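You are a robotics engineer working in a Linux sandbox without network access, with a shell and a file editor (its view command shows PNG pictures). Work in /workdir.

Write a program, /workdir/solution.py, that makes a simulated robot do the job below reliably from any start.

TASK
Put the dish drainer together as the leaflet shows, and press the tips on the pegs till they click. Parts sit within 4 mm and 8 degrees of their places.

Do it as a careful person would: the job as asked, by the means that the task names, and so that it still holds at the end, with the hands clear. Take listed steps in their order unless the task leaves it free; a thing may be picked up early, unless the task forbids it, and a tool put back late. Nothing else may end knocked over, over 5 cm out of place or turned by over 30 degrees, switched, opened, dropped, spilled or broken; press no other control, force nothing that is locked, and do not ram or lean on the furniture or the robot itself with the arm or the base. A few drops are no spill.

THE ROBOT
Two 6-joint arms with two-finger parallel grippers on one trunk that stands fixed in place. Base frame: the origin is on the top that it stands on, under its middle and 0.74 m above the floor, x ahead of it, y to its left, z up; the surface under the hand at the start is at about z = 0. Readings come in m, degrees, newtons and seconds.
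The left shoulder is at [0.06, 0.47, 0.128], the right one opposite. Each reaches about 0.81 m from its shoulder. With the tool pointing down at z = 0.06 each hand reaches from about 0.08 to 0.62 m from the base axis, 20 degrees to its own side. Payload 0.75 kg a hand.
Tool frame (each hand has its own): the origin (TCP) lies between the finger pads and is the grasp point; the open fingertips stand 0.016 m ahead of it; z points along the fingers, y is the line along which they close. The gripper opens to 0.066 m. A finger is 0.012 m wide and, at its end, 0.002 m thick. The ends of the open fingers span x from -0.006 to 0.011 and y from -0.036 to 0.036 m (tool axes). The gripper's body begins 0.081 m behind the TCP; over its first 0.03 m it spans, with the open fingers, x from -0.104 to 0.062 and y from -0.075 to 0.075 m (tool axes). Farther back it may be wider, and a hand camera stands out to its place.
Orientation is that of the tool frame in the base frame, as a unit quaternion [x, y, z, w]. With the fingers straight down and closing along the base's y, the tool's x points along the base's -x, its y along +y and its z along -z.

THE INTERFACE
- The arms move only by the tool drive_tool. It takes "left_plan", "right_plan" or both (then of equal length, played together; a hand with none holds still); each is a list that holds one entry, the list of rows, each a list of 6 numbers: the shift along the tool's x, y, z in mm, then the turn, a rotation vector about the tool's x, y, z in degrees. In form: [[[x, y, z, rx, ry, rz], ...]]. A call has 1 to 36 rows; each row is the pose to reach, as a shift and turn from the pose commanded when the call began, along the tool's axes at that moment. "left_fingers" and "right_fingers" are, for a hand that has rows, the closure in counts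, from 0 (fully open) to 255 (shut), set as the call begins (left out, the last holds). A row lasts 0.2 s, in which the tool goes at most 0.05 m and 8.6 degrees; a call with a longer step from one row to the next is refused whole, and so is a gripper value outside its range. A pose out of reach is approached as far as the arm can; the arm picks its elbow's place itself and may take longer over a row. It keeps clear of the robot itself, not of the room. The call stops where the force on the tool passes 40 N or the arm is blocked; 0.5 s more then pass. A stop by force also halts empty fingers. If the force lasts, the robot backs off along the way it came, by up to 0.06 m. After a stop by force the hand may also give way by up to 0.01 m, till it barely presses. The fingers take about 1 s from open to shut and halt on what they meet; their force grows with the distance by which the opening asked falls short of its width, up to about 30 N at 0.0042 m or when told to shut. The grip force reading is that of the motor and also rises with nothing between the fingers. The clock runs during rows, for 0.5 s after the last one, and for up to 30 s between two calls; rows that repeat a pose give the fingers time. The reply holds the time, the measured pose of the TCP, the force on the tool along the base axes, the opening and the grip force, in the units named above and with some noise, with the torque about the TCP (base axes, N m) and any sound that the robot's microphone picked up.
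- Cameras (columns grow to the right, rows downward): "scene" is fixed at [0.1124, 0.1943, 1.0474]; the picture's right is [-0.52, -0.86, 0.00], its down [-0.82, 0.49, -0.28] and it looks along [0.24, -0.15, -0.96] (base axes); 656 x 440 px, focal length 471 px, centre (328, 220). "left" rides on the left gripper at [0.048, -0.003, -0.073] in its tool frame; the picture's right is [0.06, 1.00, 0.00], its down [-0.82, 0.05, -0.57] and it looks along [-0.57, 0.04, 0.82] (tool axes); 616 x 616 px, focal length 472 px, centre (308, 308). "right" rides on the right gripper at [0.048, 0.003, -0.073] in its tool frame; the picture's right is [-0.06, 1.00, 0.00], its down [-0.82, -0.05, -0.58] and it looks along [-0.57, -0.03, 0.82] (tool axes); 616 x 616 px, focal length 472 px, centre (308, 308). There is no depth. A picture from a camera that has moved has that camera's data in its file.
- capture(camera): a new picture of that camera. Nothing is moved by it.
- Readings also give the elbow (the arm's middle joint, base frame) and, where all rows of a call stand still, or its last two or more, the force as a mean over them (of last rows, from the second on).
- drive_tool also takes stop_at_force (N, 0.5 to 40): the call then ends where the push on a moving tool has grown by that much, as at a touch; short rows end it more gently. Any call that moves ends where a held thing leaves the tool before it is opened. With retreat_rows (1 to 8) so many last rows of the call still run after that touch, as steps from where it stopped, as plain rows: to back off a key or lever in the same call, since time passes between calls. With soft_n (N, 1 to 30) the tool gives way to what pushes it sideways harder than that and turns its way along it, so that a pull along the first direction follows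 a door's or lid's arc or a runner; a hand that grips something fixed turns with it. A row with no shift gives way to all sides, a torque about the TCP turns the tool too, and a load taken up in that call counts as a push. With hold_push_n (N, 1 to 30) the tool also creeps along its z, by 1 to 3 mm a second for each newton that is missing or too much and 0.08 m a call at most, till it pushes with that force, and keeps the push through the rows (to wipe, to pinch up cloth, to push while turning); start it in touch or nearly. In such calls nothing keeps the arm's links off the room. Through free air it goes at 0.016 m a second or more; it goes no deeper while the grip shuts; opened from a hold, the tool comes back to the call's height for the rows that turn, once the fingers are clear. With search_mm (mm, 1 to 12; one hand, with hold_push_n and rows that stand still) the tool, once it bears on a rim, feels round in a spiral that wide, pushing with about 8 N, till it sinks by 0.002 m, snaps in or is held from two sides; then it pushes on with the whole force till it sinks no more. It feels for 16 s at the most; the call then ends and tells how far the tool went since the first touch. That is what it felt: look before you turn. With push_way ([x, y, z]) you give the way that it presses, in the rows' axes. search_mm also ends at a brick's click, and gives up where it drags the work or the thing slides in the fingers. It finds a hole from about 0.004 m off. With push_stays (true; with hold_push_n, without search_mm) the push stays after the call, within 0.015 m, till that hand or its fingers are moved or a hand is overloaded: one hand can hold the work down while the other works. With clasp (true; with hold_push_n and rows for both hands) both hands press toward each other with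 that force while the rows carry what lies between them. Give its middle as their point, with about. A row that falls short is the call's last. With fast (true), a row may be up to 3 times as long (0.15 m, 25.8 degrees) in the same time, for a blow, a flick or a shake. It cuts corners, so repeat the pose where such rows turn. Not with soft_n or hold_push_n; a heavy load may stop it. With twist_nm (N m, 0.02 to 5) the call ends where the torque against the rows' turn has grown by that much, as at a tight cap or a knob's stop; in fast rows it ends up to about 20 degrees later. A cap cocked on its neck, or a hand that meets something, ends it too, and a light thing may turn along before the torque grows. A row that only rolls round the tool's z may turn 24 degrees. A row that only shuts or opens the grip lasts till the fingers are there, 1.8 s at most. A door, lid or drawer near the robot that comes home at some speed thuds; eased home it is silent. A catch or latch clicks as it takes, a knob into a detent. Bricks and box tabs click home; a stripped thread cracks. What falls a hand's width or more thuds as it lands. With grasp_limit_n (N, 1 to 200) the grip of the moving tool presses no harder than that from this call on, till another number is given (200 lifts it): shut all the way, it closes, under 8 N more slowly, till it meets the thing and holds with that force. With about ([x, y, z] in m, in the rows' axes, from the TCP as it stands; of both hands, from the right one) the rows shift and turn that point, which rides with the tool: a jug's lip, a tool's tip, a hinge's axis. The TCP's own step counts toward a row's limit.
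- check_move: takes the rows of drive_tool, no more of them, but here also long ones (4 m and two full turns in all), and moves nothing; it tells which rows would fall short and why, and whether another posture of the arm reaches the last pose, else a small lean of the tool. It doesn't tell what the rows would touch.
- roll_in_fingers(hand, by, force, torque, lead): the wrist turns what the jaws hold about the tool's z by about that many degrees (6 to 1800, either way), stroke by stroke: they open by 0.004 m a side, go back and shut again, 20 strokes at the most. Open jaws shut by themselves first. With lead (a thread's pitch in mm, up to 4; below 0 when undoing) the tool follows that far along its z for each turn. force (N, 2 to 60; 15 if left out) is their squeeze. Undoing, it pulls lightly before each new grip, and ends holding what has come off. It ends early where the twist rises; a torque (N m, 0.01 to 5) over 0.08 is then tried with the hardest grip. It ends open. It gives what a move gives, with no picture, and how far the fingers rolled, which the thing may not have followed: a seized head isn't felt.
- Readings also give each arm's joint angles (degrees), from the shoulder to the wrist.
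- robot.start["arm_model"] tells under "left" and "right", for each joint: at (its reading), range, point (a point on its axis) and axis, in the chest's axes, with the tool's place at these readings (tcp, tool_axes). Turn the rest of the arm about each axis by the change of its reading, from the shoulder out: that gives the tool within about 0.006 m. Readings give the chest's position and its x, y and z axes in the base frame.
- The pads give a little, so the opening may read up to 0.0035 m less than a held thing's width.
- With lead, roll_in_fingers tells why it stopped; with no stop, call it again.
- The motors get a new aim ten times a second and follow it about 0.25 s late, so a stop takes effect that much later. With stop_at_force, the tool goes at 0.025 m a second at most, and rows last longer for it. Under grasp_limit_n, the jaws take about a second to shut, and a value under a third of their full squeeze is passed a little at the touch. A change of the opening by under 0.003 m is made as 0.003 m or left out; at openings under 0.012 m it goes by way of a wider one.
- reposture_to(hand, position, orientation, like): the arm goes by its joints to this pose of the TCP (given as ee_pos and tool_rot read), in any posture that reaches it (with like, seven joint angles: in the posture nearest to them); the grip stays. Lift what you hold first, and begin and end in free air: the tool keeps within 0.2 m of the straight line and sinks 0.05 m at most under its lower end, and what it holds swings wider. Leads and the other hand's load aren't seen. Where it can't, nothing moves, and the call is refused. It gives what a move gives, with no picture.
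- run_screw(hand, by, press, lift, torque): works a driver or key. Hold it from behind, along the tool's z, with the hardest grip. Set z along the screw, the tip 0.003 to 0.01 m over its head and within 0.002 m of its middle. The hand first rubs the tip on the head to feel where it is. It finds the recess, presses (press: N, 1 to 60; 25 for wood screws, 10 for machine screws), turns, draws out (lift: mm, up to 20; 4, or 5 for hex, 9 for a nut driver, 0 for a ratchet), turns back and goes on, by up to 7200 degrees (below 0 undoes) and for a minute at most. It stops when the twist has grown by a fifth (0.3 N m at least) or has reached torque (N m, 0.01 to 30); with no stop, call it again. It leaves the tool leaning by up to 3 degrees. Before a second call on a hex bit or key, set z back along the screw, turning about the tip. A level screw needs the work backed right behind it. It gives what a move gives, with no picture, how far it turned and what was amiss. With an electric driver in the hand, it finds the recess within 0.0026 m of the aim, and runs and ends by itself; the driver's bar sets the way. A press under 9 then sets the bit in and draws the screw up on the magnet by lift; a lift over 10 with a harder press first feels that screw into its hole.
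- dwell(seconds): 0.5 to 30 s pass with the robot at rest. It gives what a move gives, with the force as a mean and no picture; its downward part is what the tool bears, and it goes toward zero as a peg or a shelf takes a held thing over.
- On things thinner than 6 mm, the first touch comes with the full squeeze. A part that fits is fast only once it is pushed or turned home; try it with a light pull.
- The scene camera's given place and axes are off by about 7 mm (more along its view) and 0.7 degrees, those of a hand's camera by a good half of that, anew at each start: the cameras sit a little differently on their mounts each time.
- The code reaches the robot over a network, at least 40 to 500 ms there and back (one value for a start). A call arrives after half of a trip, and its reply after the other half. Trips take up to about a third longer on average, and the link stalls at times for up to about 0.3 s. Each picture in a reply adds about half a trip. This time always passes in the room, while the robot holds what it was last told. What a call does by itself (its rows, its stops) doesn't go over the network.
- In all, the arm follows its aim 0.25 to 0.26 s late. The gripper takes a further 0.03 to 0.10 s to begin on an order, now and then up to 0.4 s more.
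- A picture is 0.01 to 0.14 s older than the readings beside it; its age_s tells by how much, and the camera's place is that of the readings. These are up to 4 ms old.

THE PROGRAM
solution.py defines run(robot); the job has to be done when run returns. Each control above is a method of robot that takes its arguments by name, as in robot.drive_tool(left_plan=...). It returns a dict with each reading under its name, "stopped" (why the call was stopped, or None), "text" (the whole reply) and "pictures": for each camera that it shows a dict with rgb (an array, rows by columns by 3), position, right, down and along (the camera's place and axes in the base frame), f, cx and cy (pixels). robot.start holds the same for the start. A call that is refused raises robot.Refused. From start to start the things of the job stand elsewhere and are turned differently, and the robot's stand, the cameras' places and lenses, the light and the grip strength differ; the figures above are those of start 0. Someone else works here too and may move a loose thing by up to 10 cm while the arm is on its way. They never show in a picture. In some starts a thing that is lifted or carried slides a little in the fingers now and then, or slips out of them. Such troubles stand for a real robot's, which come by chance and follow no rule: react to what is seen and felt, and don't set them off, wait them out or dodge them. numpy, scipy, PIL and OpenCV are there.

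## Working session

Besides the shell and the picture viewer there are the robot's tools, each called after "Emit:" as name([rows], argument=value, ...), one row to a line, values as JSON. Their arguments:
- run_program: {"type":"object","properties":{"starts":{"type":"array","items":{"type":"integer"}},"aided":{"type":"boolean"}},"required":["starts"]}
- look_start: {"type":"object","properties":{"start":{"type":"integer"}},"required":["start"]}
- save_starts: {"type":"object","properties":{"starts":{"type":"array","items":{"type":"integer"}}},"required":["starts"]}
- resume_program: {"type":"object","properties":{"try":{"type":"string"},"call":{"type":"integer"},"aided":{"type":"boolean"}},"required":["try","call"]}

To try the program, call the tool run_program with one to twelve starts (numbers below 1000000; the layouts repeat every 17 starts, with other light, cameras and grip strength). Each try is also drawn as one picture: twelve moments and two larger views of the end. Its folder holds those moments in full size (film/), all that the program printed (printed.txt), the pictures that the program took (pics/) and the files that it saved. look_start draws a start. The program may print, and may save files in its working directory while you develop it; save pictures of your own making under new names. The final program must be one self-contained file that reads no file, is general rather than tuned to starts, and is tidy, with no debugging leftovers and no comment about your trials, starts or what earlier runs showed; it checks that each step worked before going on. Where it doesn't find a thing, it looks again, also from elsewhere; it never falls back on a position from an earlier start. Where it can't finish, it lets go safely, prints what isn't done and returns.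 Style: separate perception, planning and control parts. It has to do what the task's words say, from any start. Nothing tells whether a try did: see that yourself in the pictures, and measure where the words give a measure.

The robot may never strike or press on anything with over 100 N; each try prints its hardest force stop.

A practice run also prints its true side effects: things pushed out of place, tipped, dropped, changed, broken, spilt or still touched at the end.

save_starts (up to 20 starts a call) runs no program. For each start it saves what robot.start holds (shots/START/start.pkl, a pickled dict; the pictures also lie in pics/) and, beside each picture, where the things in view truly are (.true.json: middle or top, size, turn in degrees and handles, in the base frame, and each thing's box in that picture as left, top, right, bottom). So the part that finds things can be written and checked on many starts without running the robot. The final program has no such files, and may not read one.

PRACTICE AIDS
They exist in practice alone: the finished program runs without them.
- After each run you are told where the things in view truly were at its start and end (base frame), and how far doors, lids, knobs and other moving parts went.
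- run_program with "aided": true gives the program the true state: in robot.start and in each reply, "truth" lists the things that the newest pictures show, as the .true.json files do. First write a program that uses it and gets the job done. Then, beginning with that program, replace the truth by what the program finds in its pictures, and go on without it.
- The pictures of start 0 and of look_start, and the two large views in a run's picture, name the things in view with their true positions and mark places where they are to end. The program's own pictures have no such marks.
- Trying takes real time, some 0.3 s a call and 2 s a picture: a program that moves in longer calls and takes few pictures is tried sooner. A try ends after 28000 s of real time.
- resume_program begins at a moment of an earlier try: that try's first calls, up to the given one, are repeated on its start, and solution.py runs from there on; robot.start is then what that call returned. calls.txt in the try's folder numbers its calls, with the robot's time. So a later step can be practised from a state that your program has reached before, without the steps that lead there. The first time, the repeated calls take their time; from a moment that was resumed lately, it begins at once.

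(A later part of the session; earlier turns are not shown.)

```bash
cd /workdir; cat src/c_vision.py src/d_belief.py src/e_world.py
```

```text
# ======================================================================================
# Perception 1: matching a shape's edges to one picture.
# ======================================================================================

def sample(image, uv):
    uv = np.asarray(uv, np.float32)
    flat = uv.reshape(-1, 2)
    padded = np.zeros((-(-len(flat) // 1024) * 1024, 2), np.float32)
    padded[:len(flat)] = flat
    values = cv2.remap(image, padded.reshape(-1, 1024, 2), None, cv2.INTER_LINEAR)
    return values.reshape((-1,) + image.shape[2:])[:len(flat)].reshape(uv.shape[:-1] + image.shape[2:])


class Lens:
    """A pinhole camera. up: the room's upward way in its frame; blocked: pixels that the robot fills."""

    def __init__(self, f, centre, blocked, up):
        self.f, self.centre, self.blocked, self.up = f, centre, blocked, up
        self.size = np.array(blocked.shape[::-1])

    def project(self, Q):
        return self.centre + self.f * Q[..., :2] / np.maximum(Q[..., 2:], 1e-3)

    def ray(self, uv):
        uv = np.asarray(uv, float)
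        return np.concatenate([(uv - self.centre) / self.f, np.ones(uv.shape[:-1] + (1,))], -1)

    def shows(self, Q, border=3):
        uv = self.project(Q)
        inside = (Q[..., 2] > 0.02) & (uv > border).all(-1) & (uv < self.size - 1 - border).all(-1)
        at = np.where(inside[..., None], uv, 0).astype(int)
        return inside & (self.blocked[at[..., 1], at[..., 0]] == 0)

    def block(self, Q, margin):
        """Marks the pixels of the convex body with the corners Q."""
        if Q[:, 2].min() > 0.004:
            hull = cv2.convexHull(self.project(Q).round().astype(np.int32))
            cv2.fillConvexPoly(self.blocked, hull, 1)
            cv2.polylines(self.blocked, [hull], True, 1, int(2 * margin) + 1)


class Shot(Lens):
    """A picture with its camera, and its colour gradients relative to the local brightness."""

    def __init__(self, picture):
        self.rgb = np.asarray(picture['rgb'])[..., :3]
        self.given = pose(picture['position'], from_axes([picture[key] for key in ('right', 'down', 'along')]))
        super().__init__(picture['f'], np.array([picture['cx'], picture['cy']]) - 0.5,
                         np.zeros(self.rgb.shape[:2], np.uint8), self.given[2, :3])
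        self.smooth = cv2.GaussianBlur(self.rgb.astype(np.float32), (0, 0), 0.8)
        self.gx = cv2.Sobel(self.smooth, cv2.CV_32F, 1, 0) / 8
        self.gy = cv2.Sobel(self.smooth, cv2.CV_32F, 0, 1) / 8
        self.level = cv2.GaussianBlur(self.smooth.mean(2), (0, 0), 1.5) + 25
        slope = np.hypot(self.gx.mean(2), self.gy.mean(2)) / self.level
        self.noise = max(0.004, 1.6 * float(np.median(slope)))
        self.fields = {}

    def firmness(self, slope):
        """How surely a gradient of this size is an edge, from 0 to 1."""
        x = np.maximum(slope - self.noise, 0) / 0.014
        return x / (1 + x)

    def field(self, blur):
        """Edge directions as doubled angles, so that clutter cancels when it is blurred."""
        if blur not in self.fields:
            xx, yy, xy = ((a * b).mean(2) for a, b in ((self.gx, self.gx), (self.gy, self.gy), (self.gx, self.gy)))
            gain = self.firmness(np.sqrt(xx + yy) / self.level) / (xx + yy + 1e-9)
            field = np.dstack([gain * (xx - yy), gain * 2 * xy]) * (self.blocked == 0)[..., None]
            self.fields[blur] = cv2.GaussianBlur(field.astype(np.float32), (0, 0), blur) * max(1.0, blur / 1.8)
        return self.fields[blur]


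class Edges:
    """The edge samples of a shape that a picture shows. covers: (shape, pose) of what may hide them."""

    def __init__(self, shot, shape, M, covers=(), most=900, whole=False):
        i, hue, unsigned = shape.edges(M, shot.up)
        Q = apply(M, shape.points[i])
        along = shape.tangents[i] @ M[:3, :3].T * shape.span[i, None]
        length = np.linalg.norm(shot.project(Q + along / 2) - shot.project(Q - along / 2), axis=1)
        keep = np.flatnonzero((Q[:, 2] > 0.02) if whole else shot.shows(Q))
        spacing = max(2.5, np.minimum(length[keep], 8).sum() / most)
        marks = np.floor(np.cumsum(np.minimum(length[keep], spacing)) / spacing)
        keep = keep[np.diff(marks, prepend=0) > 0]
        for cover, place in ((shape, M), *covers):
            keep = keep[~cover.hides(place, Q[keep])]
        self.shot, self.points, self.tangents = shot, shape.points[i[keep]], shape.tangents[i[keep]]
        self.hue, self.unsigned = hue[keep].astype(np.float32), unsigned[keep].astype(np.float32)
        self.length = np.clip(length[keep], spacing, max(spacing, 8))

    def __len__(self):
        return len(self.points)

    def linear(self, M):
        """Pixels, unit normals, and the pixels' travel along these for a small motion of the shape."""
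        R, Q = M[:3, :3], apply(M, self.points)
        uv = self.shot.project(Q)
        t = unit(self.shot.project(Q + self.tangents @ R.T * 1e-4) - uv)
        n = np.c_[-t[:, 1], t[:, 0]]
        depth = np.maximum(Q[:, 2:], 1e-3)
        push = np.c_[n, -(n * Q[:, :2] / depth).sum(1)] * self.shot.f / depth @ R
        return uv, n, np.c_[push, np.cross(self.points, push)]

    def candidates(self, uv, n, reach):
        """Offsets along the normals of the steps that the picture has there, and their firmness."""
        shot, s = self.shot, np.arange(-reach - 1, reach + 2)
        t = np.c_[n[:, 1], -n[:, 0]]
        line = uv[:, None] + s[:, None] * n[:, None]
        strip = line + np.array([-1.3, 0, 1.3])[:, None, None, None] * t[:, None]
        gx, gy = sample(shot.gx, strip).mean(0), sample(shot.gy, strip).mean(0)
        across = gx * n[:, None, :1] + gy * n[:, None, 1:]
        aslant = np.abs((gx * t[:, None, :1] + gy * t[:, None, 1:]).mean(2))
        step = (np.maximum((across * self.hue[:, None]).sum(2), 0) + self.unsigned[:, None] * np.abs(across.mean(2)))
        a, b, c = step[:, :-2], step[:, 1:-1], step[:, 2:]
        slope = (b - 0.7 * aslant[:, 1:-1]) / np.maximum(sample(shot.level, line[:, 1:-1]), 25)
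        firm = shot.firmness(slope) * ((b >= a) & (b > c)) * (sample(shot.blocked, line[:, 1:-1]) == 0)
        offset = s[1:-1] + np.clip(0.5 * (a - c) / np.minimum(a - 2 * b + c, -1e-6), -0.5, 0.5)
        best = np.argsort(-firm, 1)[:, :max(2, int(reach * 0.7))]
        return np.take_along_axis(offset, best, 1), np.take_along_axis(firm, best, 1)

    def scan(self, poses, blur):
        """The mean edge evidence at each of many poses near the one that these edges were taken at."""
        M = np.median(poses, 0)
        _, n, _ = self.linear(pose(M[:3, 3], Rotation.from_matrix(M[:3, :3]).as_matrix()))
        facing = np.c_[n[:, 0] ** 2 - n[:, 1] ** 2, 2 * n[:, 0] * n[:, 1]] * (self.length / self.length.sum())[:, None]
        Q = self.points.astype(np.float32) @ poses[:, :3, :3].transpose(0, 2, 1).astype(np.float32)
        uv = self.shot.project(Q + poses[:, None, :3, 3].astype(np.float32))
        return np.einsum('hpk,pk->h', sample(self.shot.field(blur), uv), facing.astype(np.float32))


class Match:
    """A fitted pose M. information and pull: what the picture alone says about a small motion from it.

    score: the share of the shown edges that were found; seen: their length in pixels."""

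    def __init__(self, M, information=np.zeros((6, 6)), pull=np.zeros(6), score=0.0, seen=0.0, strain=0.0):
        self.M, self.information, self.pull = M, information, pull
        self.score, self.seen, self.strain = score, seen, strain


EDGE_RUN = 30.0  # pixels of edge that count as one independent measurement


def refine(shot, shape, start, expected, covariance, covers=(), widths=(4.0, 2.5, 1.5, 0.9, 0.6)):
    """Fits a pose near start, held toward the expected one; matches are soft and narrow step by step."""
    M, stiffness, edges = start, np.linalg.inv(covariance), None
    for k, width in enumerate(widths):
        if k in (0, len(widths) - 2):
            edges = Edges(shot, shape, M, covers, 400 if k < len(widths) - 2 else 900)
        if len(edges) < 8:
            return Match(start)
        uv, n, J = edges.linear(M)
        offsets, firm = edges.candidates(uv, n, int(3 * width + 1.5))
        away, step = step_of(inverse(expected) @ M), np.zeros(6)
        for _ in range(8):
            share = firm ** 2 * np.exp(-0.5 * ((offsets - (J @ step)[:, None]) / width) ** 2)
            total = share.sum(1)
            target = (share * offsets).sum(1) / (total + 1e-12)
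            weight = total / (total + 0.12) * edges.length / EDGE_RUN / (0.35 + 0.25 * width) ** 2
            information = J.T @ (J * weight[:, None])
            step = np.linalg.solve(information + stiffness, J.T @ (weight * target) - stiffness @ away)
        M = M @ motion(step)
    found = (firm * np.exp(-0.5 * ((offsets - (J @ step)[:, None]) / 0.8) ** 2)).max(1)
    away = away + step
    return Match(M, information, J.T @ (weight * (target - J @ step)),
                 float(found @ edges.length / edges.length.sum()), float(edges.length.sum()),
                 float(away @ stiffness @ away))


def locate(shot, shape, expected, covariance, covers=(), tries=3):
    """Finds a shape anywhere that the covariance of its expected pose allows."""
    edges = Edges(shot, shape, expected, covers, 160)
    if len(edges) < 8:
        return Match(expected)
    uv, _, J = edges.linear(expected)
    _, _, J_along = Edges.linear(turned_edges(edges, expected), expected)
    root = np.linalg.cholesky(covariance)
    travel = root.T @ (J.T @ J + J_along.T @ J_along) @ root / len(edges)
    sizes, modes = np.linalg.eigh(travel)
    sizes = np.sqrt(np.maximum(sizes, 0))
    starts = [expected]
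    if sizes[-1] > 1.5:
        spacing = 2.5
        while np.prod(2 * np.floor(3 * sizes / spacing) + 1) > 9000:
            spacing *= 1.15
        ticks = [np.arange(-(3 * s // spacing), 3 * s // spacing + 1) * spacing / max(s, 1e-9) for s in sizes]
        grid = np.stack(np.meshgrid(*ticks), -1).reshape(-1, 6)
        grid = grid[(grid ** 2).sum(1) < 14]
        steps = grid @ (root @ modes).T
        moves = np.tile(np.eye(4), (len(steps), 1, 1))
        moves[:, :3, :3], moves[:, :3, 3] = Rotation.from_rotvec(steps[:, 3:]).as_matrix(), steps[:, :3]
        merit = edges.scan(expected @ moves, 1.5 if spacing < 3.5 else 2.5 if spacing < 6 else 4.0)
        merit -= 0.002 * (grid ** 2).sum(1)
        starts = []
        while len(starts) < tries and np.isfinite(merit.max()):
            best = merit.argmax()
            starts.append(expected @ moves[best])
            merit[np.linalg.norm((grid - grid[best]) * sizes, axis=1) < 2.2 * spacing] = -np.inf
    matches = [refine(shot, shape, start, expected, covariance, covers) for start in starts]
    return max(matches, key=lambda m: m.score * min(1.0, m.seen / edges.length.sum()) ** 0.5 - 0.002 * m.strain)


def turned_edges(edges, M):
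    """The same samples with tangents at right angles in the picture, to measure travel along the edges."""
    other = copy.copy(edges)
    other.tangents = unit(np.cross(edges.tangents, edges.points - inverse(M)[:3, 3]))
    return other


# ======================================================================================
# Perception 2: one Kalman filter over the arms' errors, the cameras and all things.
# ======================================================================================

JOINT_DOUBT = np.radians([1.0, 0.6, 1.5, 2.0, 2.0, 2.5])
JOINT_DRIFT = np.radians([0.02, 0.02, 0.02, 0.03, 0.03, 0.03])


class Belief:
    """A tree of uncertain poses. Its roots are the table (None) and the two tools.

    A tool lies where its arm's readings put it once each joint's unknown offset is added."""

    def __init__(self, linkages):
        self.linkages = linkages
        self.P = np.zeros((0, 0))
        self.slot, self.parent, self.local, self.offsets, self.angles = {}, {}, {}, {}, {}
        for side, linkage in linkages.items():
            self.offsets[side], self.angles[side] = np.zeros(6), linkage.solve(linkage.first_tool)
            self.renew(side, np.diag(JOINT_DOUBT ** 2))

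    def renew(self, name, covariance):
        if name not in self.slot:
            self.slot[name] = slice(len(self.P), len(self.P) + 6)
            self.P = np.pad(self.P, (0, 6))
        own = self.slot[name]
        self.P[own] = self.P[:, own] = 0
        self.P[own, own] = covariance

    def put(self, name, parent, local, covariance):
        self.parent[name], self.local[name] = parent, local
        self.renew(name, covariance)

    def loosen(self, name, covariance):
        self.P[self.slot[name], self.slot[name]] += covariance

    def joints(self, side):
        return self.angles[side] + self.offsets[side]

    def pose(self, name):
        if name is None:
            return np.eye(4)
        if name in self.linkages:
            return self.linkages[name].tool(self.joints(name))
        return self.pose(self.parent[name]) @ self.local[name]

    def sensitivity(self, name):
        """How a pose moves, in its own frame, with each of the filter's unknowns."""
        J = np.zeros((6, len(self.P)))
        if name in self.linkages:
            back = adjoint(pose(rotation=self.pose(name)[:3, :3].T))
            J[:, self.slot[name]] = back @ self.linkages[name].jacobian(self.joints(name))
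        elif name is not None:
            J = adjoint(inverse(self.local[name])) @ self.sensitivity(self.parent[name])
            J[:, self.slot[name]] += np.eye(6)
        return J

    def between(self, frame, name):
        M = inverse(self.pose(frame)) @ self.pose(name)
        return M, self.sensitivity(name) - adjoint(inverse(M)) @ self.sensitivity(frame)

    def expect(self, frame, name):
        """The pose of a thing in the frame of another, with its covariance."""
        M, J = self.between(frame, name)
        return M, J @ self.P @ J.T + spread(0.02, 0.005)

    def attach(self, name, parent):
        """From now on the thing moves with this parent."""
        M, J = self.between(parent, name)
        change = np.eye(len(self.P))
        change[self.slot[name]] = J
        self.P = change @ self.P @ change.T
        self.parent[name], self.local[name] = parent, M

    def learn(self, frame, name, match):
        """Takes in a measured pose of a thing in a frame, by an iterated update."""
        total = np.zeros(len(self.P))
        for _ in range(3):
            M, J = self.between(frame, name)
            gain = self.P @ J.T @ np.linalg.inv(np.eye(6) + match.information @ J @ self.P @ J.T)
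            wanted = gain @ (match.information @ (step_of(inverse(M) @ match.M) + J @ total) + match.pull)
            self.shift(wanted - total)
            total = wanted
        self.P = self.P - gain @ match.information @ J @ self.P
        self.P = (self.P + self.P.T) / 2

    def shift(self, steps):
        for name, own in self.slot.items():
            if name in self.linkages:
                self.offsets[name] = self.offsets[name] + steps[own]
            else:
                self.local[name] = self.local[name] @ motion(steps[own])


# ======================================================================================
# Perception 3: the world as far as it is known, kept up from readings and pictures.
# ======================================================================================

SIDES = ('left', 'right')
LEAST_SCORE = 0.22


def other(side):
    return SIDES[1 - SIDES.index(side)]


def body_shape(body):
    return Shape(*[prism.loft() for prism in body.prisms])


def finger_shape(side):
    sections = np.vstack([FINGER[:1] * [1, 0, 0, 0, 0], FINGER + [0, -1.5, 1.5, -0.5, 1.5]])
    return Shape(Loft(finger_rings(0, side, sections)[::-1], pitch=50))


ROBOT_SHAPES = {body: body_shape(body) for body in (UPPER_ARM, FOREARM, PALM, SHOULDER_STAND, TRUNK)}
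FINGER_SHAPES = {side: finger_shape(side) for side in (1, -1)}


class World:
    def __init__(self, robot):
        start = robot.start
        chest = pose(start['chest position'], from_axes(start['chest axes']))
        self.linkages = {side: Linkage(start['arm_model'][side], chest) for side in SIDES}
        self.belief = Belief(self.linkages)
        self.kinds, self.gaps, self.mounts, self.lenses = {}, {}, {}, {}
        for side in SIDES:
            shot = Shot(start['pictures'][side])
            self.gaps[side], self.lenses[side] = start[f'{side}_finger_gap'], (shot.f, shot.centre, shot.blocked.shape)
            self.mounts[side] = inverse(self.linkages[side].first_tool) @ shot.given
            self.belief.put(f'{side} camera', side, self.mounts[side], spread(2.8, 0.45))
        self.belief.put('scene camera', None, Shot(start['pictures']['scene']).given, spread((6, 6, 12), 0.7))

    def read(self, reply):
        for side in SIDES:
            T = pose(reply[f'{side}_ee_pos'], Rotation.from_quat(reply[f'{side}_tool_rot']).as_matrix())
            self.note_tool(side, T)
            self.gaps[side] = reply[f'{side}_finger_gap']

    def note_tool(self, side, T):
        q = self.linkages[side].solve(T)
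        travel = np.abs(q - self.belief.angles[side]).max()
        self.belief.loosen(side, np.diag(JOINT_DRIFT ** 2) * travel)
        self.belief.angles[side] = q

    def add(self, name, kind, parent, local, covariance):
        self.kinds[name] = kind
        self.belief.put(name, parent, local, covariance)

    def pose(self, name):
        return self.belief.pose(name)

    def load(self, side):
        return next((name for name in self.kinds if self.belief.parent[name] == side), None)

    def arm_bodies(self, side):
        frames = self.linkages[side].frames(self.belief.joints(side))
        return [(UPPER_ARM, frames[1]), (FOREARM, frames[2]), (PALM, self.pose(side))]

    def fixed_bodies(self):
        return [(TRUNK, np.eye(4))] + [(SHOULDER_STAND, pose(linkage.shoulder)) for linkage in self.linkages.values()]

    def arm_shapes(self, side):
        fingers = [(FINGER_SHAPES[s], self.pose(side) @ pose((0, s * self.gaps[side] / 2, 0))) for s in (1, -1)]
        return fingers + [(ROBOT_SHAPES[body], T) for body, T in self.arm_bodies(side)]

    def covers(self, camera, name=None):
        """All that may hide the named thing from a camera, as shapes with their poses in the room."""
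        things = [(SHAPES[kind], self.pose(thing)) for thing, kind in self.kinds.items() if thing != name]
        arms = [item for side in SIDES if side != camera for item in self.arm_shapes(side)]
        return things + arms + [(ROBOT_SHAPES[body], T) for body, T in self.fixed_bodies()]

    def block_fingers(self, lens, side):
        mount, doubt = self.belief.expect(side, f'{side} camera')
        margin = 4 + 1.5 * lens.f * np.sqrt(np.diag(doubt)[:3].max()) / 0.09
        for s in (1, -1):
            rings = apply(inverse(mount), finger_rings(self.gaps[side], s) * MM)
            for k in range(len(rings) - 1):
                lens.block(rings[k:k + 2].reshape(-1, 3), margin)

    def develop(self, camera, picture):
        """Makes a picture the current one: the belief's 'picture' is then its camera's frame."""
        shot = Shot(picture)
        shot.camera = camera
        if camera in SIDES:
            self.note_tool(camera, shot.given @ inverse(self.mounts[camera]))
            self.block_fingers(shot, camera)
        self.belief.put('picture', f'{camera} camera', np.eye(4), spread(0.3, 0.06))
        return shot

    def covers_in(self, shot, name=None):
        back = inverse(self.pose('picture'))
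        return [(shape, back @ T) for shape, T in self.covers(shot.camera, name)]

    def match(self, shot, name, extra=0.0):
        M, covariance = self.belief.expect('picture', name)
        return locate(shot, SHAPES[self.kinds[name]], M, covariance + extra, self.covers_in(shot, name))

    def see(self, shot, name):
        """Measures a thing where it is expected. True: it is there; False: it isn't; None: not in view."""
        match = self.match(shot, name)
        if match.seen < 60:
            return None
        if match.score < LEAST_SCORE or match.strain > 30:
            return False
        self.belief.learn('picture', name, match)
        return True
```

```bash
cd /workdir; cat src/g_planner.py src/h_grasps.py src/i_arm.py src/j_job.py
```

```text
# ======================================================================================
# Planning 1: room for the arm, routes through free air and places to look from.
# ======================================================================================

PALM_BALLS, FOREARM_BALLS, UPPER_ARM_BALLS = PALM.balls(), FOREARM.balls(), UPPER_ARM.balls()
JOINT_REACH = np.array([0.55, 0.55, 0.5, 0.3, 0.3, 0.11])  # metres that the hand goes for each radian, at most
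FREE_AIR = 0.025


def hand_body(gap):
    y = gap / 2 / MM
    return Body(Prism((-8, -y - 10, -10), (16, y + 10, 16)), Prism((-21, -y - 29, -74), (29, y + 29, -10)))


def stride(a, b):
    return np.linalg.norm((b - a) * JOINT_REACH, axis=-1)


class Planner:
    def __init__(self, world, side):
        self.world, self.side, self.linkage = world, side, world.linkages[side]
        self.random = np.random.default_rng(SIDES.index(side))

    def obstacles(self, without=()):
        """Bodies with their poses: the room and the things that no hand holds."""
        world = self.world
        return [(BEYOND_TABLE, np.eye(4))] + [(BODIES[kind], world.pose(name)) for name, kind in world.kinds.items()
                                             if name not in without and world.belief.parent[name] not in SIDES]

    def other_arm(self):
        world, side = self.world, other(self.side)
        load = [(BODIES[world.kinds[name]], world.pose(name)) for name in [world.load(side)] if name]
        return world.arm_bodies(side) + [(hand_body(world.gaps[side]), world.pose(side))] + load

    def load_balls(self):
        name = self.world.load(self.side)
        if name is None:
            return np.zeros((0, 4))
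        body = BODIES[self.world.kinds[name]]
        return moved(self.world.belief.local[name], Prism(body.low / MM, body.high / MM).balls(0.005))

    def clearance(self, q, obstacles, gap=None, load=np.zeros((0, 4)), robot=()):
        """The least gap between this arm and anything else, for each row of joint angles.

        The robot's own parts count as nearer than they are, since it keeps its distance from itself."""
        frames = self.linkage.frames(q)
        tool = frames[-1] @ Linkage.FLANGE
        fingers = finger_balls(self.world.gaps[self.side] if gap is None else gap)
        bulk = moved(tool, np.vstack([PALM_BALLS, fingers[::9], load]))
        balls = np.concatenate([moved(tool, np.vstack([fingers, PALM_BALLS + [0, 0, 0, 0.004], load])),
                                moved(frames[2], FOREARM_BALLS)], 1)
        least = (balls[..., 2] - balls[..., 3]).min(1)
        for body, T in obstacles:
            least = np.minimum(least, body.gaps(moved(inverse(T), balls)).min(1))
        for body, T in robot:
            least = np.minimum(least, body.gaps(moved(inverse(T), balls), 0.09).min(1) - 0.02)
        for body, T in self.world.fixed_bodies():
            least = np.minimum(least, body.gaps(moved(inverse(T), bulk), 0.08).min(1) - 0.01)
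        least = np.minimum(least, UPPER_ARM.gaps(moved(np.linalg.inv(frames[1]), bulk)).min(1))
        far_from_wrist = np.linalg.norm(bulk[0, :, :3] - frames[2][0, :3, 3], axis=1) > 0.095
        folded = FOREARM.gaps(moved(np.linalg.inv(frames[2]), bulk[:, far_from_wrist])).min(1)
        return np.minimum(least, np.where(folded < 0.008, folded - 0.008, 1.0))

    def route(self, goal, heed_other=True):
        """Corners of a way by the joints from where the arm is to the goal, or None."""
        start = self.world.belief.joints(self.side)
        obstacles, load, robot = self.obstacles(), self.load_balls(), self.other_arm() if heed_other else ()
        ends = self.clearance(np.array([start, goal]), obstacles, None, load, robot)
        if ends[1] < -0.008:
            return None

        def is_free(corners):
            legs = [np.linspace(a, b, int(stride(a, b) / 0.014) + 2) for a, b in zip(corners, corners[1:])]
            q = np.vstack(legs)
            gone = np.r_[0, np.cumsum(stride(q[:-1], q[1:]))]
            needed = np.minimum(FREE_AIR, np.minimum(ends[0] + 0.15 * gone, ends[1] + 0.15 * (gone[-1] - gone))) - 0.002
            return all((self.clearance(q[k::4], obstacles, None, load, robot) > needed[k::4]).all()
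                       for k in range(min(4, len(q))))

        def lifted(q, degrees):
            return np.clip(q - np.radians([0, degrees, 0, 0, 0, 0]), *self.linkage.limits.T)

        def higher(q, height):
            p = self.linkage.solve(raised(self.linkage.tool(q), height))
            return p if self.linkage.room(p) > 0 and np.abs(p - q).max() < 1 else lifted(q, np.degrees(height / 0.55))
        heights = (0, 0.04, 0.09, 0.16)
        ways = [[start] + [higher(start, a)] * (a > 0) + [higher(goal, b)] * (b > 0) + [goal]
                for a in heights for b in heights]
        ways.sort(key=lambda way: sum(map(stride, way, way[1:])))
        for _ in range(60):
            a, b = higher(start, self.random.uniform(0, 0.12)), higher(goal, self.random.uniform(0, 0.12))
            detour = a + (b - a) * self.random.uniform(0, 1, 6) + self.random.normal([0, -0.35, 0.2, 0, 0, 0], 0.3)
            if self.linkage.room(detour) > 0:
                ways.append([start, a, detour, b, goal])
        return next((way[1:] for way in ways if is_free(way)), None)

    def view_postures(self, target, distances, elevations, count=2500):
        """Joint angles from which the camera has a point in the clear upper part of its picture."""
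        azimuth, roll = self.random.uniform(-np.pi, np.pi, (2, count))
        elevation = np.radians(self.random.uniform(*elevations, count))
        aim = about(2, azimuth) @ about(1, np.pi / 2 + elevation) @ about(2, roll)
        aim[:, :3, 3] = target - aim[:, :3, 2] * self.random.uniform(*distances, (count, 1))
        pitch = -9 if self.world.gaps[self.side] > 0.05 else -21
        tool = aim @ spin('x', pitch) @ inverse(self.world.belief.local[f'{self.side} camera'])
        q = self.linkage.solve(tool)
        return q[self.linkage.room(q) > np.radians(6)]

    def free_postures(self, q, most, heed_other=True):
        """Of many postures, the nearest ones that stand in free air."""
        q = q[np.argsort(stride(self.world.belief.joints(self.side), q))]
        obstacles, robot, free = self.obstacles(), self.other_arm() if heed_other else (), []
        for k in range(0, len(q), 80):
            batch = q[k:k + 80]
            free.extend(batch[self.clearance(batch, obstacles, None, self.load_balls(), robot) > FREE_AIR + 0.005])
            if len(free) >= most:
                break
        return free[:most]

    def views_of(self, name, doubt, distances=(0.17, 0.3), elevations=(25, 75), heed_other=True):
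        """Postures for measuring a thing whose pose has this covariance, the most telling first."""
        world, side = self.world, self.side
        shape, T = SHAPES[world.kinds[name]], world.pose(name)
        f, centre, size = world.lenses[side]
        lens = Lens(f, centre, np.zeros(size, np.uint8), UP)
        world.block_fingers(lens, side)
        q = self.view_postures(apply(T, shape.middle), distances, elevations)
        q = self.free_postures(q, 60, heed_other)
        here, covers, rated = world.belief.joints(side), world.covers(side, name), []
        for posture in q[:8] + q[8::5]:
            back = inverse(self.linkage.tool(posture) @ world.belief.local[f'{side} camera'])
            lens.up = back[:3, 2]
            edges = Edges(lens, shape, back @ T, [(cover, back @ place) for cover, place in covers], 120)
            if len(edges) >= 8:
                J = edges.linear(back @ T)[2]
                left = np.linalg.inv(np.linalg.inv(doubt) + J.T @ (J * edges.length[:, None]) / EDGE_RUN)
                error = np.sqrt(np.diag(left) @ np.r_[1, 1, 0.3, np.full(3, 0.04 ** 2)])
                rated.append((np.log(error) + 0.5 * stride(here, posture), posture))
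        return [posture for _, posture in sorted(rated, key=lambda item: item[0])]


# ======================================================================================
# Planning 2: how to hold a part so that it can be taken where it is and put where it belongs.
# ======================================================================================

FINGERS_DOWN = pose(rotation=np.diag([-1.0, 1.0, -1.0]))
BACK_OFF = 0.05   # the hand comes in along its fingers from this far
HOVER = 0.016     # a part is carried in and out this far over the rim that it has to clear


class Grasp:
    """A tool pose in a part's frame: the pads meet at the point (mm), depth ahead of the TCP."""

    def __init__(self, point, width, yaw=0.0, pitch=0.0, roll=0.0, depth=8.0, cost=0.0):
        self.point, self.width = np.array(point) * MM, width * MM
        self.tool = (pose(self.point) @ spin('z', yaw) @ FINGERS_DOWN @ spin('x', roll) @ spin('y', pitch)
                     @ pose((-PAD_X, 0, -depth * MM)))
        self.cost = cost + (pitch / 40) ** 2 + (roll / 35) ** 2
        self.wide, self.ajar = min(FULL_GAP, self.width + 18 * MM), self.width + 8 * MM


def hoop_grasps(height):
    leans = np.arange(-50, 51, 12.5)
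    return [Grasp((0, 0, height - 3), 6, 90, pitch, roll, 7) for pitch in leans for roll in leans]


PITCHES = np.arange(-70, 71, 10)
GRASPS = {
    'tall hoop': hoop_grasps(108), 'low hoop': hoop_grasps(71),
    'peg': [Grasp((0, 0, 92), 15, 0, pitch, depth=9) for pitch in PITCHES],
    'tip': [Grasp((0, 0, 13), 20, 0, pitch, depth=10) for pitch in PITCHES],
    'cup': [Grasp((0, 0, 74), 52, 90, pitch) for pitch in PITCHES]
           + [Grasp((0, 38.5, 80), 3, yaw, pitch, cost=1.5) for pitch in PITCHES for yaw in (0, 180)],
    'divider': [Grasp((0, 0, 101), 4, 0, pitch) for pitch in PITCHES]
               + [Grasp((0, 0, 97), 44.5, 90, pitch, depth=10, cost=1.5) for pitch in PITCHES],
}
SYMMETRIES = {kind: about(2, np.radians(np.arange(0, 360, 15 if kind in ('peg', 'tip') else 180))) for kind in GRASPS}


class Seat:
    """A place for a part: its pose on a parent (None: the table) and how deep it goes in."""

    def __init__(self, parent, local, depth_mm):
        self.parent, self.local, self.depth = parent, local, depth_mm * MM


class Transfer:
    """One hand's way to take a part and seat it. taken, placed: the part's turn in itself at each end."""

    def __init__(self, cost, side, name, grasp, taken, placed):
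        self.cost, self.side, self.name, self.grasp, self.taken, self.placed = cost, side, name, grasp, taken, placed


class Stance:
    """Rates the tool poses at one end of a transfer, for each grasp and each turn of the part in itself."""

    def __init__(self, planner, name, T, rise, taking):
        kind = planner.world.kinds[name]
        self.planner, self.grasps, self.turns, self.taking = planner, GRASPS[kind], SYMMETRIES[kind], taking
        self.obstacles, self.part = planner.obstacles(without=[name]), [(BODIES[kind], T)]
        tools = T @ self.turns[None] @ np.array([grasp.tool for grasp in self.grasps])[:, None]
        stops = [tools] + [raised(tools, h) for h in np.linspace(0, rise, 4)[1:]]
        if taking:
            stops += [tools @ pose((0, 0, -back)) for back in np.linspace(0, BACK_OFF, 4)[1:]]
        self.q = planner.linkage.solve(np.stack(stops, 2))
        room = np.degrees(planner.linkage.room(self.q).min(2))
        smooth = np.abs(self.q - self.q[:, :, :1]).max((2, 3)) < 0.9
        twist = 0.1 * self.q[:, :, 0, 3] ** 2 + 0.03 * self.q[:, :, 0, 5] ** 2
        self.bound = np.where((room > 2) & smooth, (np.maximum(22 - room, 0) / 12) ** 2 + twist, np.inf)

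    def best(self, g):
        """The least cost of a grasp here, and the turn that gives it."""
        order = np.argsort(self.bound[g])[:12]
        order = order[np.isfinite(self.bound[g, order])]
        if not len(order):
            return np.inf, None
        q, gap = self.q[g, order], self.grasps[g].wide if self.taking else self.grasps[g].ajar
        gaps = self.planner.clearance(q.reshape(-1, 6), self.obstacles, gap).reshape(len(order), -1).min(1)
        fits = self.planner.clearance(q[:, 0], self.part, gap) > 0
        cost = self.bound[g, order] + (np.maximum(0.012 - gaps, 0) / 0.006) ** 2
        cost = np.where(fits & (gaps > 0.001), cost, np.inf)
        return cost.min(), self.turns[order[cost.argmin()]]


def plan_transfer(planner, name, start, depth, seat, limit=np.inf):
    """The best transfer of a part that stands at start, depth deep in something; None if none beats the limit."""
    source = Stance(planner, name, start, depth + HOVER, True)
    target = Stance(planner, name, planner.world.pose(seat.parent) @ seat.local, seat.depth + HOVER, False)
    own = np.array([grasp.cost for grasp in source.grasps])
    bounds, best = own + source.bound.min(1) + target.bound.min(1), None
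    for g in np.argsort(bounds):
        if bounds[g] >= limit:
            break
        cost, placed = target.best(g)
        if own[g] + cost + source.bound[g].min() < limit:
            more, taken = source.best(g)
            if own[g] + cost + more < limit:
                limit = own[g] + cost + more
                best = Transfer(limit, planner.side, name, source.grasps[g], taken, placed)
    return best


# ======================================================================================
# Control 1: one arm. Postures are true joint angles; the offsets and friction are made up for here.
# ======================================================================================

FRICTION = np.radians([0.26, 0.68, 0.32, 0.2, 0.18, 0.3])  # how far each joint trails its command


class Arm:
    def __init__(self, robot, world, side):
        self.robot, self.world, self.side = robot, world, side
        self.linkage, self.planner = world.linkages[side], Planner(world, side)
        self.way = np.zeros(6)
        self.aim = world.belief.angles[side].copy()
        self.reply = robot.start

    @property
    def joints(self):
        return self.world.belief.joints(self.side)

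    @property
    def tool(self):
        return self.world.pose(self.side)

    def send(self, aims, **options):
        """One call that takes the command through these joint angles. True unless it was cut short."""
        back = inverse(self.linkage.tool(self.aim))
        steps = np.array([step_of(back @ self.linkage.tool(aim)) for aim in aims])
        rows = np.c_[steps[:, :3] / MM, np.degrees(steps[:, 3:])].round(3).tolist()
        self.reply = self.robot.drive_tool(**{f'{self.side}_plan': [rows]}, **options)
        self.world.read(self.reply)
        self.aim = aims[-1]
        if self.reply['stopped'] or 'out of reach' in self.reply['text']:
            self.way = np.zeros(6)
            self.rest()
            return False
        return True

    def rest(self):
        """In free air the command lies just the friction's lag ahead of the readings."""
        self.aim = self.world.belief.angles[self.side] + FRICTION * self.way

    def follow(self, path, hold=0, free=True, **options):
        """Goes through postures, one for each row."""
        aims, last = [], self.joints if free else self.aim - FRICTION * self.way + self.world.belief.offsets[self.side]
        for q in path:
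            self.way = np.where(np.abs(q - last) > 1e-4, np.sign(q - last), self.way)
            aims.append(q - self.world.belief.offsets[self.side] + FRICTION * self.way)
            last = q
        aims += aims[-1:] * hold
        for k in range(0, len(aims), 24):
            if not self.send(aims[k:k + 24], **options):
                return False
        if free:
            self.rest()
        return True

    def leg(self, a, b, pace):
        """Rows from one posture to another by the joints, easing in and out."""
        T = self.linkage.tool(np.linspace(a, b, 21))
        length = np.linalg.norm(np.diff(T[:, :3, 3], axis=0), axis=1).max() * 20
        angle = np.linalg.norm(turn_vector(T[1:, :3, :3] @ T[:-1, :3, :3].transpose(0, 2, 1)), axis=1).max() * 20
        cruise = max(length / 0.032, angle / np.radians(6.3)) / pace
        count = int(np.ceil(cruise)) + (2 if cruise > 2 else 0)
        speed = np.minimum(1, np.minimum(np.arange(count) + 1, count - np.arange(count)) / 2)
        return list(a + (b - a) * (np.cumsum(speed) / max(speed.sum(), 1e-9))[:, None])

    def travel(self, corners, hold=1):
        corners = [self.joints, *corners]
        pace = 0.8 if self.world.load(self.side) else 1.0
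        return self.follow([q for a, b in zip(corners, corners[1:]) for q in self.leg(a, b, pace)] or corners[-1:], hold)

    def line(self, start, goal, step):
        """Postures along the straight line between two poses of the tool."""
        change = step_of(inverse(start) @ goal)
        count = int(np.ceil(max(np.linalg.norm(change[:3]) / step, np.linalg.norm(change[3:]) / np.radians(3), 1e-6)))
        return self.linkage.solve(np.array([start @ motion(change * (k + 1) / count) for k in range(count)]))

    def slide(self, goal, step=0.01, hold=1, **options):
        return self.follow(self.line(self.tool, goal, step), hold, **options)

    def settle(self, goal, point, tolerance, tries=8):
        """Corrects until a point that rides with the tool is where the goal pose has it. Returns the miss."""
        for attempt in range(tries + 1):
            miss = apply(goal, point) - apply(self.tool, point)
            twist = turn_vector(goal[:3, :3] @ self.tool[:3, :3].T)
            if attempt == tries or (np.linalg.norm(miss * [1, 1, 0.5]) < tolerance and np.linalg.norm(twist) < 0.014):
                return np.linalg.norm(miss[:2])
            change = self.linkage.solve(goal) - self.joints
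            change[np.abs(change) * JOINT_REACH < 0.35 * tolerance] = 0
            self.follow([self.joints + change], hold=1)

    def set_gap(self, gap, **options):
        counts = int(np.clip(round(255 * (1 - gap / FULL_GAP)), 0, 255))
        return self.send([self.aim] * 2, **{f'{self.side}_fingers': counts}, **options)

    def look(self):
        return self.world.develop(self.side, self.robot.capture(camera=self.side)['pictures'][self.side])


# ======================================================================================
# Control 2: the two arms together: looking, taking and seating.
# ======================================================================================

PARKED = np.radians([0, -100, 85, 0, 90, 0])


class Failed(Exception):
    """A step didn't work out; the message says what was seen or felt."""


class Hands:
    def __init__(self, robot, world):
        self.robot, self.world, self.belief = robot, world, world.belief
        self.arms = {side: Arm(robot, world, side) for side in SIDES}

    def go(self, side, postures, may_shift_other=True):
        """Moves to the first of the postures that has a free way; the other arm makes room if it must."""
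        arm = self.arms[side]
        for goal in postures[:4]:
            corners = arm.planner.route(goal)
            if corners is None and may_shift_other and arm.planner.route(goal, heed_other=False) is not None:
                self.park(other(side))
                corners = arm.planner.route(goal)
            if corners is not None and arm.travel(corners):
                return True
        return False

    def park(self, side):
        outward = np.radians([25, 0, 0, 0, 0, 0]) * (1 if side == 'left' else -1)
        return self.go(side, [PARKED, PARKED + outward], may_shift_other=False)

    def calibrate(self, side, views=6):
        """Looks at the base from unlike postures, which shows the joints' offsets and the camera's mount."""
        arm, done = self.arms[side], []
        for _ in range(views):
            q = arm.planner.view_postures(self.world.pose('base')[:3, 3], (0.25, 0.36), (40, 85))
            q = np.array(arm.planner.free_postures(q, 200))
            novelty = np.min([np.linalg.norm((q - p) * [1, 1, 1, 1, 1, 0.6], axis=1) for p in done] + [np.full(len(q), 1.3)], 0)
            self.go(side, q[np.argsort(stride(arm.joints, q) - 2 * novelty)])
            done.append(arm.joints)
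            self.world.see(arm.look(), 'base')

    def look_for(self, side, name):
        """One picture; measures what the thing sits in, then the thing."""
        shot, chain = self.arms[side].look(), [name]
        while self.belief.parent[chain[0]] in self.world.kinds:
            chain.insert(0, self.belief.parent[chain[0]])
        return [self.world.see(shot, thing) for thing in chain][-1]

    def take(self, plan, depth):
        arm, name, grasp, world = self.arms[plan.side], plan.name, plan.grasp, self.world

        def goal():
            return world.pose(name) @ plan.taken @ grasp.tool
        if not self.go(plan.side, [arm.linkage.solve(goal() @ pose((0, 0, -BACK_OFF)))]):
            raise Failed('no free way to it')
        arm.set_gap(grasp.wide)
        if not self.look_for(plan.side, name):
            raise Failed('it is not where it was')
        arm.slide(goal() @ pose((0, 0, -0.025)), 0.012)
        arm.settle(goal() @ pose((0, 0, -0.025)), np.zeros(3), 0.002)
        arm.slide(goal(), 0.008)
        show('at', arm, goal())
        arm.settle(goal(), np.zeros(3), 0.0015)
        show('settled', arm, goal())
        arm.set_gap(0)
        show('closed', arm, goal())
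        self.belief.attach(name, plan.side)
        self.belief.loosen(name, spread(1, 2, apply(plan.taken, grasp.point)))
        arm.slide(raised(arm.tool, depth + HOVER), 0.008)
        show('lifted', arm, raised(goal(), 0))
        self.look_for(plan.side, name)

    def put(self, plan, seat):
        arm, name, world = self.arms[plan.side], plan.name, self.world
        watcher = self.arms[other(plan.side)]
        self.belief.local[name] = self.belief.local[name]
        turn_in_itself = plan.placed @ inverse(plan.taken)

        def goal(height):
            return raised(world.pose(seat.parent) @ seat.local, height) @ turn_in_itself @ inverse(self.belief.local[name])

        def foot():
            return self.belief.local[name][:3, 3]

        def measure(side):
            shot = self.arms[side].look()
            for thing in dict.fromkeys(['base', seat.parent, name]):
                world.see(shot, thing)
            log('  rel sd', np.sqrt(np.diag(self.belief.expect(seat.parent, name)[1]))[:3] * 1000)
        if not self.go(plan.side, [arm.linkage.solve(goal(seat.depth + HOVER))]):
            raise Failed('no free way to its place')
        arm.settle(goal(seat.depth + 0.012), foot(), 0.003)
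        measure(plan.side)
        for _ in range(2):
            views = watcher.planner.views_of(name, self.belief.expect(seat.parent, name)[1], elevations=(20, 55))
            if self.go(watcher.side, views, may_shift_other=False):
                measure(watcher.side)
        arm.slide(goal(seat.depth + 0.004), 0.004)
        for k in range(4):
            show('fine', arm, goal(seat.depth + 0.004), foot()); arm.settle(goal(seat.depth + 0.004), foot(), 0.0004, 1)
        arm.settle(goal(seat.depth + 0.004), foot(), 0.0008)
        show('fine', arm, goal(seat.depth + 0.004), foot())
        hs = [seat.depth + 0.004, seat.depth - 0.005, 0, -0.004]
        if world.kinds[name] == 'tip':
            hs = [seat.depth + 0.004, seat.depth - 0.005] + list(np.arange(0, -0.05, -0.005))
        for a, b in zip(hs, hs[1:]):
            ok = arm.follow(arm.line(goal(a), goal(b), 0.004), 1, free=False)
            show('down %.0f' % (b * 1000), arm, goal(0), foot())
            if world.kinds[name] == 'tip':
                log('      d', np.degrees(arm.aim - self.belief.angles[arm.side]), arm.reply[arm.side + '_ft_torque'])
                watcher.look()
            if not ok or 'click' in arm.reply['text']:
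                break
        watcher.look()
        if ok:
            arm.follow(arm.line(goal(b), goal(0.0), 0.004), 1, free=False)
        arm.set_gap(plan.grasp.ajar)
        show('open', arm, goal(0), foot())
        world.add(name, world.kinds[name], seat.parent, seat.local @ turn_in_itself, spread((1, 1, 3), (2, 2, 1 if world.kinds[name] not in ('peg', 'tip') else .01)))
        arm.rest()
        arm.slide(raised(arm.tool, 0.045))
        self.look_for(watcher.side, name)
        log('final', name, step_of(inverse(seat.local @ turn_in_itself) @ self.belief.local[name]) * [1000, 1000, 1000, 57, 57, 57])
        arm.set_gap(FULL_GAP)
```

```bash
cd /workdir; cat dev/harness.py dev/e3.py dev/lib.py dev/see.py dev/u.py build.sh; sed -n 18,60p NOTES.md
```

```text
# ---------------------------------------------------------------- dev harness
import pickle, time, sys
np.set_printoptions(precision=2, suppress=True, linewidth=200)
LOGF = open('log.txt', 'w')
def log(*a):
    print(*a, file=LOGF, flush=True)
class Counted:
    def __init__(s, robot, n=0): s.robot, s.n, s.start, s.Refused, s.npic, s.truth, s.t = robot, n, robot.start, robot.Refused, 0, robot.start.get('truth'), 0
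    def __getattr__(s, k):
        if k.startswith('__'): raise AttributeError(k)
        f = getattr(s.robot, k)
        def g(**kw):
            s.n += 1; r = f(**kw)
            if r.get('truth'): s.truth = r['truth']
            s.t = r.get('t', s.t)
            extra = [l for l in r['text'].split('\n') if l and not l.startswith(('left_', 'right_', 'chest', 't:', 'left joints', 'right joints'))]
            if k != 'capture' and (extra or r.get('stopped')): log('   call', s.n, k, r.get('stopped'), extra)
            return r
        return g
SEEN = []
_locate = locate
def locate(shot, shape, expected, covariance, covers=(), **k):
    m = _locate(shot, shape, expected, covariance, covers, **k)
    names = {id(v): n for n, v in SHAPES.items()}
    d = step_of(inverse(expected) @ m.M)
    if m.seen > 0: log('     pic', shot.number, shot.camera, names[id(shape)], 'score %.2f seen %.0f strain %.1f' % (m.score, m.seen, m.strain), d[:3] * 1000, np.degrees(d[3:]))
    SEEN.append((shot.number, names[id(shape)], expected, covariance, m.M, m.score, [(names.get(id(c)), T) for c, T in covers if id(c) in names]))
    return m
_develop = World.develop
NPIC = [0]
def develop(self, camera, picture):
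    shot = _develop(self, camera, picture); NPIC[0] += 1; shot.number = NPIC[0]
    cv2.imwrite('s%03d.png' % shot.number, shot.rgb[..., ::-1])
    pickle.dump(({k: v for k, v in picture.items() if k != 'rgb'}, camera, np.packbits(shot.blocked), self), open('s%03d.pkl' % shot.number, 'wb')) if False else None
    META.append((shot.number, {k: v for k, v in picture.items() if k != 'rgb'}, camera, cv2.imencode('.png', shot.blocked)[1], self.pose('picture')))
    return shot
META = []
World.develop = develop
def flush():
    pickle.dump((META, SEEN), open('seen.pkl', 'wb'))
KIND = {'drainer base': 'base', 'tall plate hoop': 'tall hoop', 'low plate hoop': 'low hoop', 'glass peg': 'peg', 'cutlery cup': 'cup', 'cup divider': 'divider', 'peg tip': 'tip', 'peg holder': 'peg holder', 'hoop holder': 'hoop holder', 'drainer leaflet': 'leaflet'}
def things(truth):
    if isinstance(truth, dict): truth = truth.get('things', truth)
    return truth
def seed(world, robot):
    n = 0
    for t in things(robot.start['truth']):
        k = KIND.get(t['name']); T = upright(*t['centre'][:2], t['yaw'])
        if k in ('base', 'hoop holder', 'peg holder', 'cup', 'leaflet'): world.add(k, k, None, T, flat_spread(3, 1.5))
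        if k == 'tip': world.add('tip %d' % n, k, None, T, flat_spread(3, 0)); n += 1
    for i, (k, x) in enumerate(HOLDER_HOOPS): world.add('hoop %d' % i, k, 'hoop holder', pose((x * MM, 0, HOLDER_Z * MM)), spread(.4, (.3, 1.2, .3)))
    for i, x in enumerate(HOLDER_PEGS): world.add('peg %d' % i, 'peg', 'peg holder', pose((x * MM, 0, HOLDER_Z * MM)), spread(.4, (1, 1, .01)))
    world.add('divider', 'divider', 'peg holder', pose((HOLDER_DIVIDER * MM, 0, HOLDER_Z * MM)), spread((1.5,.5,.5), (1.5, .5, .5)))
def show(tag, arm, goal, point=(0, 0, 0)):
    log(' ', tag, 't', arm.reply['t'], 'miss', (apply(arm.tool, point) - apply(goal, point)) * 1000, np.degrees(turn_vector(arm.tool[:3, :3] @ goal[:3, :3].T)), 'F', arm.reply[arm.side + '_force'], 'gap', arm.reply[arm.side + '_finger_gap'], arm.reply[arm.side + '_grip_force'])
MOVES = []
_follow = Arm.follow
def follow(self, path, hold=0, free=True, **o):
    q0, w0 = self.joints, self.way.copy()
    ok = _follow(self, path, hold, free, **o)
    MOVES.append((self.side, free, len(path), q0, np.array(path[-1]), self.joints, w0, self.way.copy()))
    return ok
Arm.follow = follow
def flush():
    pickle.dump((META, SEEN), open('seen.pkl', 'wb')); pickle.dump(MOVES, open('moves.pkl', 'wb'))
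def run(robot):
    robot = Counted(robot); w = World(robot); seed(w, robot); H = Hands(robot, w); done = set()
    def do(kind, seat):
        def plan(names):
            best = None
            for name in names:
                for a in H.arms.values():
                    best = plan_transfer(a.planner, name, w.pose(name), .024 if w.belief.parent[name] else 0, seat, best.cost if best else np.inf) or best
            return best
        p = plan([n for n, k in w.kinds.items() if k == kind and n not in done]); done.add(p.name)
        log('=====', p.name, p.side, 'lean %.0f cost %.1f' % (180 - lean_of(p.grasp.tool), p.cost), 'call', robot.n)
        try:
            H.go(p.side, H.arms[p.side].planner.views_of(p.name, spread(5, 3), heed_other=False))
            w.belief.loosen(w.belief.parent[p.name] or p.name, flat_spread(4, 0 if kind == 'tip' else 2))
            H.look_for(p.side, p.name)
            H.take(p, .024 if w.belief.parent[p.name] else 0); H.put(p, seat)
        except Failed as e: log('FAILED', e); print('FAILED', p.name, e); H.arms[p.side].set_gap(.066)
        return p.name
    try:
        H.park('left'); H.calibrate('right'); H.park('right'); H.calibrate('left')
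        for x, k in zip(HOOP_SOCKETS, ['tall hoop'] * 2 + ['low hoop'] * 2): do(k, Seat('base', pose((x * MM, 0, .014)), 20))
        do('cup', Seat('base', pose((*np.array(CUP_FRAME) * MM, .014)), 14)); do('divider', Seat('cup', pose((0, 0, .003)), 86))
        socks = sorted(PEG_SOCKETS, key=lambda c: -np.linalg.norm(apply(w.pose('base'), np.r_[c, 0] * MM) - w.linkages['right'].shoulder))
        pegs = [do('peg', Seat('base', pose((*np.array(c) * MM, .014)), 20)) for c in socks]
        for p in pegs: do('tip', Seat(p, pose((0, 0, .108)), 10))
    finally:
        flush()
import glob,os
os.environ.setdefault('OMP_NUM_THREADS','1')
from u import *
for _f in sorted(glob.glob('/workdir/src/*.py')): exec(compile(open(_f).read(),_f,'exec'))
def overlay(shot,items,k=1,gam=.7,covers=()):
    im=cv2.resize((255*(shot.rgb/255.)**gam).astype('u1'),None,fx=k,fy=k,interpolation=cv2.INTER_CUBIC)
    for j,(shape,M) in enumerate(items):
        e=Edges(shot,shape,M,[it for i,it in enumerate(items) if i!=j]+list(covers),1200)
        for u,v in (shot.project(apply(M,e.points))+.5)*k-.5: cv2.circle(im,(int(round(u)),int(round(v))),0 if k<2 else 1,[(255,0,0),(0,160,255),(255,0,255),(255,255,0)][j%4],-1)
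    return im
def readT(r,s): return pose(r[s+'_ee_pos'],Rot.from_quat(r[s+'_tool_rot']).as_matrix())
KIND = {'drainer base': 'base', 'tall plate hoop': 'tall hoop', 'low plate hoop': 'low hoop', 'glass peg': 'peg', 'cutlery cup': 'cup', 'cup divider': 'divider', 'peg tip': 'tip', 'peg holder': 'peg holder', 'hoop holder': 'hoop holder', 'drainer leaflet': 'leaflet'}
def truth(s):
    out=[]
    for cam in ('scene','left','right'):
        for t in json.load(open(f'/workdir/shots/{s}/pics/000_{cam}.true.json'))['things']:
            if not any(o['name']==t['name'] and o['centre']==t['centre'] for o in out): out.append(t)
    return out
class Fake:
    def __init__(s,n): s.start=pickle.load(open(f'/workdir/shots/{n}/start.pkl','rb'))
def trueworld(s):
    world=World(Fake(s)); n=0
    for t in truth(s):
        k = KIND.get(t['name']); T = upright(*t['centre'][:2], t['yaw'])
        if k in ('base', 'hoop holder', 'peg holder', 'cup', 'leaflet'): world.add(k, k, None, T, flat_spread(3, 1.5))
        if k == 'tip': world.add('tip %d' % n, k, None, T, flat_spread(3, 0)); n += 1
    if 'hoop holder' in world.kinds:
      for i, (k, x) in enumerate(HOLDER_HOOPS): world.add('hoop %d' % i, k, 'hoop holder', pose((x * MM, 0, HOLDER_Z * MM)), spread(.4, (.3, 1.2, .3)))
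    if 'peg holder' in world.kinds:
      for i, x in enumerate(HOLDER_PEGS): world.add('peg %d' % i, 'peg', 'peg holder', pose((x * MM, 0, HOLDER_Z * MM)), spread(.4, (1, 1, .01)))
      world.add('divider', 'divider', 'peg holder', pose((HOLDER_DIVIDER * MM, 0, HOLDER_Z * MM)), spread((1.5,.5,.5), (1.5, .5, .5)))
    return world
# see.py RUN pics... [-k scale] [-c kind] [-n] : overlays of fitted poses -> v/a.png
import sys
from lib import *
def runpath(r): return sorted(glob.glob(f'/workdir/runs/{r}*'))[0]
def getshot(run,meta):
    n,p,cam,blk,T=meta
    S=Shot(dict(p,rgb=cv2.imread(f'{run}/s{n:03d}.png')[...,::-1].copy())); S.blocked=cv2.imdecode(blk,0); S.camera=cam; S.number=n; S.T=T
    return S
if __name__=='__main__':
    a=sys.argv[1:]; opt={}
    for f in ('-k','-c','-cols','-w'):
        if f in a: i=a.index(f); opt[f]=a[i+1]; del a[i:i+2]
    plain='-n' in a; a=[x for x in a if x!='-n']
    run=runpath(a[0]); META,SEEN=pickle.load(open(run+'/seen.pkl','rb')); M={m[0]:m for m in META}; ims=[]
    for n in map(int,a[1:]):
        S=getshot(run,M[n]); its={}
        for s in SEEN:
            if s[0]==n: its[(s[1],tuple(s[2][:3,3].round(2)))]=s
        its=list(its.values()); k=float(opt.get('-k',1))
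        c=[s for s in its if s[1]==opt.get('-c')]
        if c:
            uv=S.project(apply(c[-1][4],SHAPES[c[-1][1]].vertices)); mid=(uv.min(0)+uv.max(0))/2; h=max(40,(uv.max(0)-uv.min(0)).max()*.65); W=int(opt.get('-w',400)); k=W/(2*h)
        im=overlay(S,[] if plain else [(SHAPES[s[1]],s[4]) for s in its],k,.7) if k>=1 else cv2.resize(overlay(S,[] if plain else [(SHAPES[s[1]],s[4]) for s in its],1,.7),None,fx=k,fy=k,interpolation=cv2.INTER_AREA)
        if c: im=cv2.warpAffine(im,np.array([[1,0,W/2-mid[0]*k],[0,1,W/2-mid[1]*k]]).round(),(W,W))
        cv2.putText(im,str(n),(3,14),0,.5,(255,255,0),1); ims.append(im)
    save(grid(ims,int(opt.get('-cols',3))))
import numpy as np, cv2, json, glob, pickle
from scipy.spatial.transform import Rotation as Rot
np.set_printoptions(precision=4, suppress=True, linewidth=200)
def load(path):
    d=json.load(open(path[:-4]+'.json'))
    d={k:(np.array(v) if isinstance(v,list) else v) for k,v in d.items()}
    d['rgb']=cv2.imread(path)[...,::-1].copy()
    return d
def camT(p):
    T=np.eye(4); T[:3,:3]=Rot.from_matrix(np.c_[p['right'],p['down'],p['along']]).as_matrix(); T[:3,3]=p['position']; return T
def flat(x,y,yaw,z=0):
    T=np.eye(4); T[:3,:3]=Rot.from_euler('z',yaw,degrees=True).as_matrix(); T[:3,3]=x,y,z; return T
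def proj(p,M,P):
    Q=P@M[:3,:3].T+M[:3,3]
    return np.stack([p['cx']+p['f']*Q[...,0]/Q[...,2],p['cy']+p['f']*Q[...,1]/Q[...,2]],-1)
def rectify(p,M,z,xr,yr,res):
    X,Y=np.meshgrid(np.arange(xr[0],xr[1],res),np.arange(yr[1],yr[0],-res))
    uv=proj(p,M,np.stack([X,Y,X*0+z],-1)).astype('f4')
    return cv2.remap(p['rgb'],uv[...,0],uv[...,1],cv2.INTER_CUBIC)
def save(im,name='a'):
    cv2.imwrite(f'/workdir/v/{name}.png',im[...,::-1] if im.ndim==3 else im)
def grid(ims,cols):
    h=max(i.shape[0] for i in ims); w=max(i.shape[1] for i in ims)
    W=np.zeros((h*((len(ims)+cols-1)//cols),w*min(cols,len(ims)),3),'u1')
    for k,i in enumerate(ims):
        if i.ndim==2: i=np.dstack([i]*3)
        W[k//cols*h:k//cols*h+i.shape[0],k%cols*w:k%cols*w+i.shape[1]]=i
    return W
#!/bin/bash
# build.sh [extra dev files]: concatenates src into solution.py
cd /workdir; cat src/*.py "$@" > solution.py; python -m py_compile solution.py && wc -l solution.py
```

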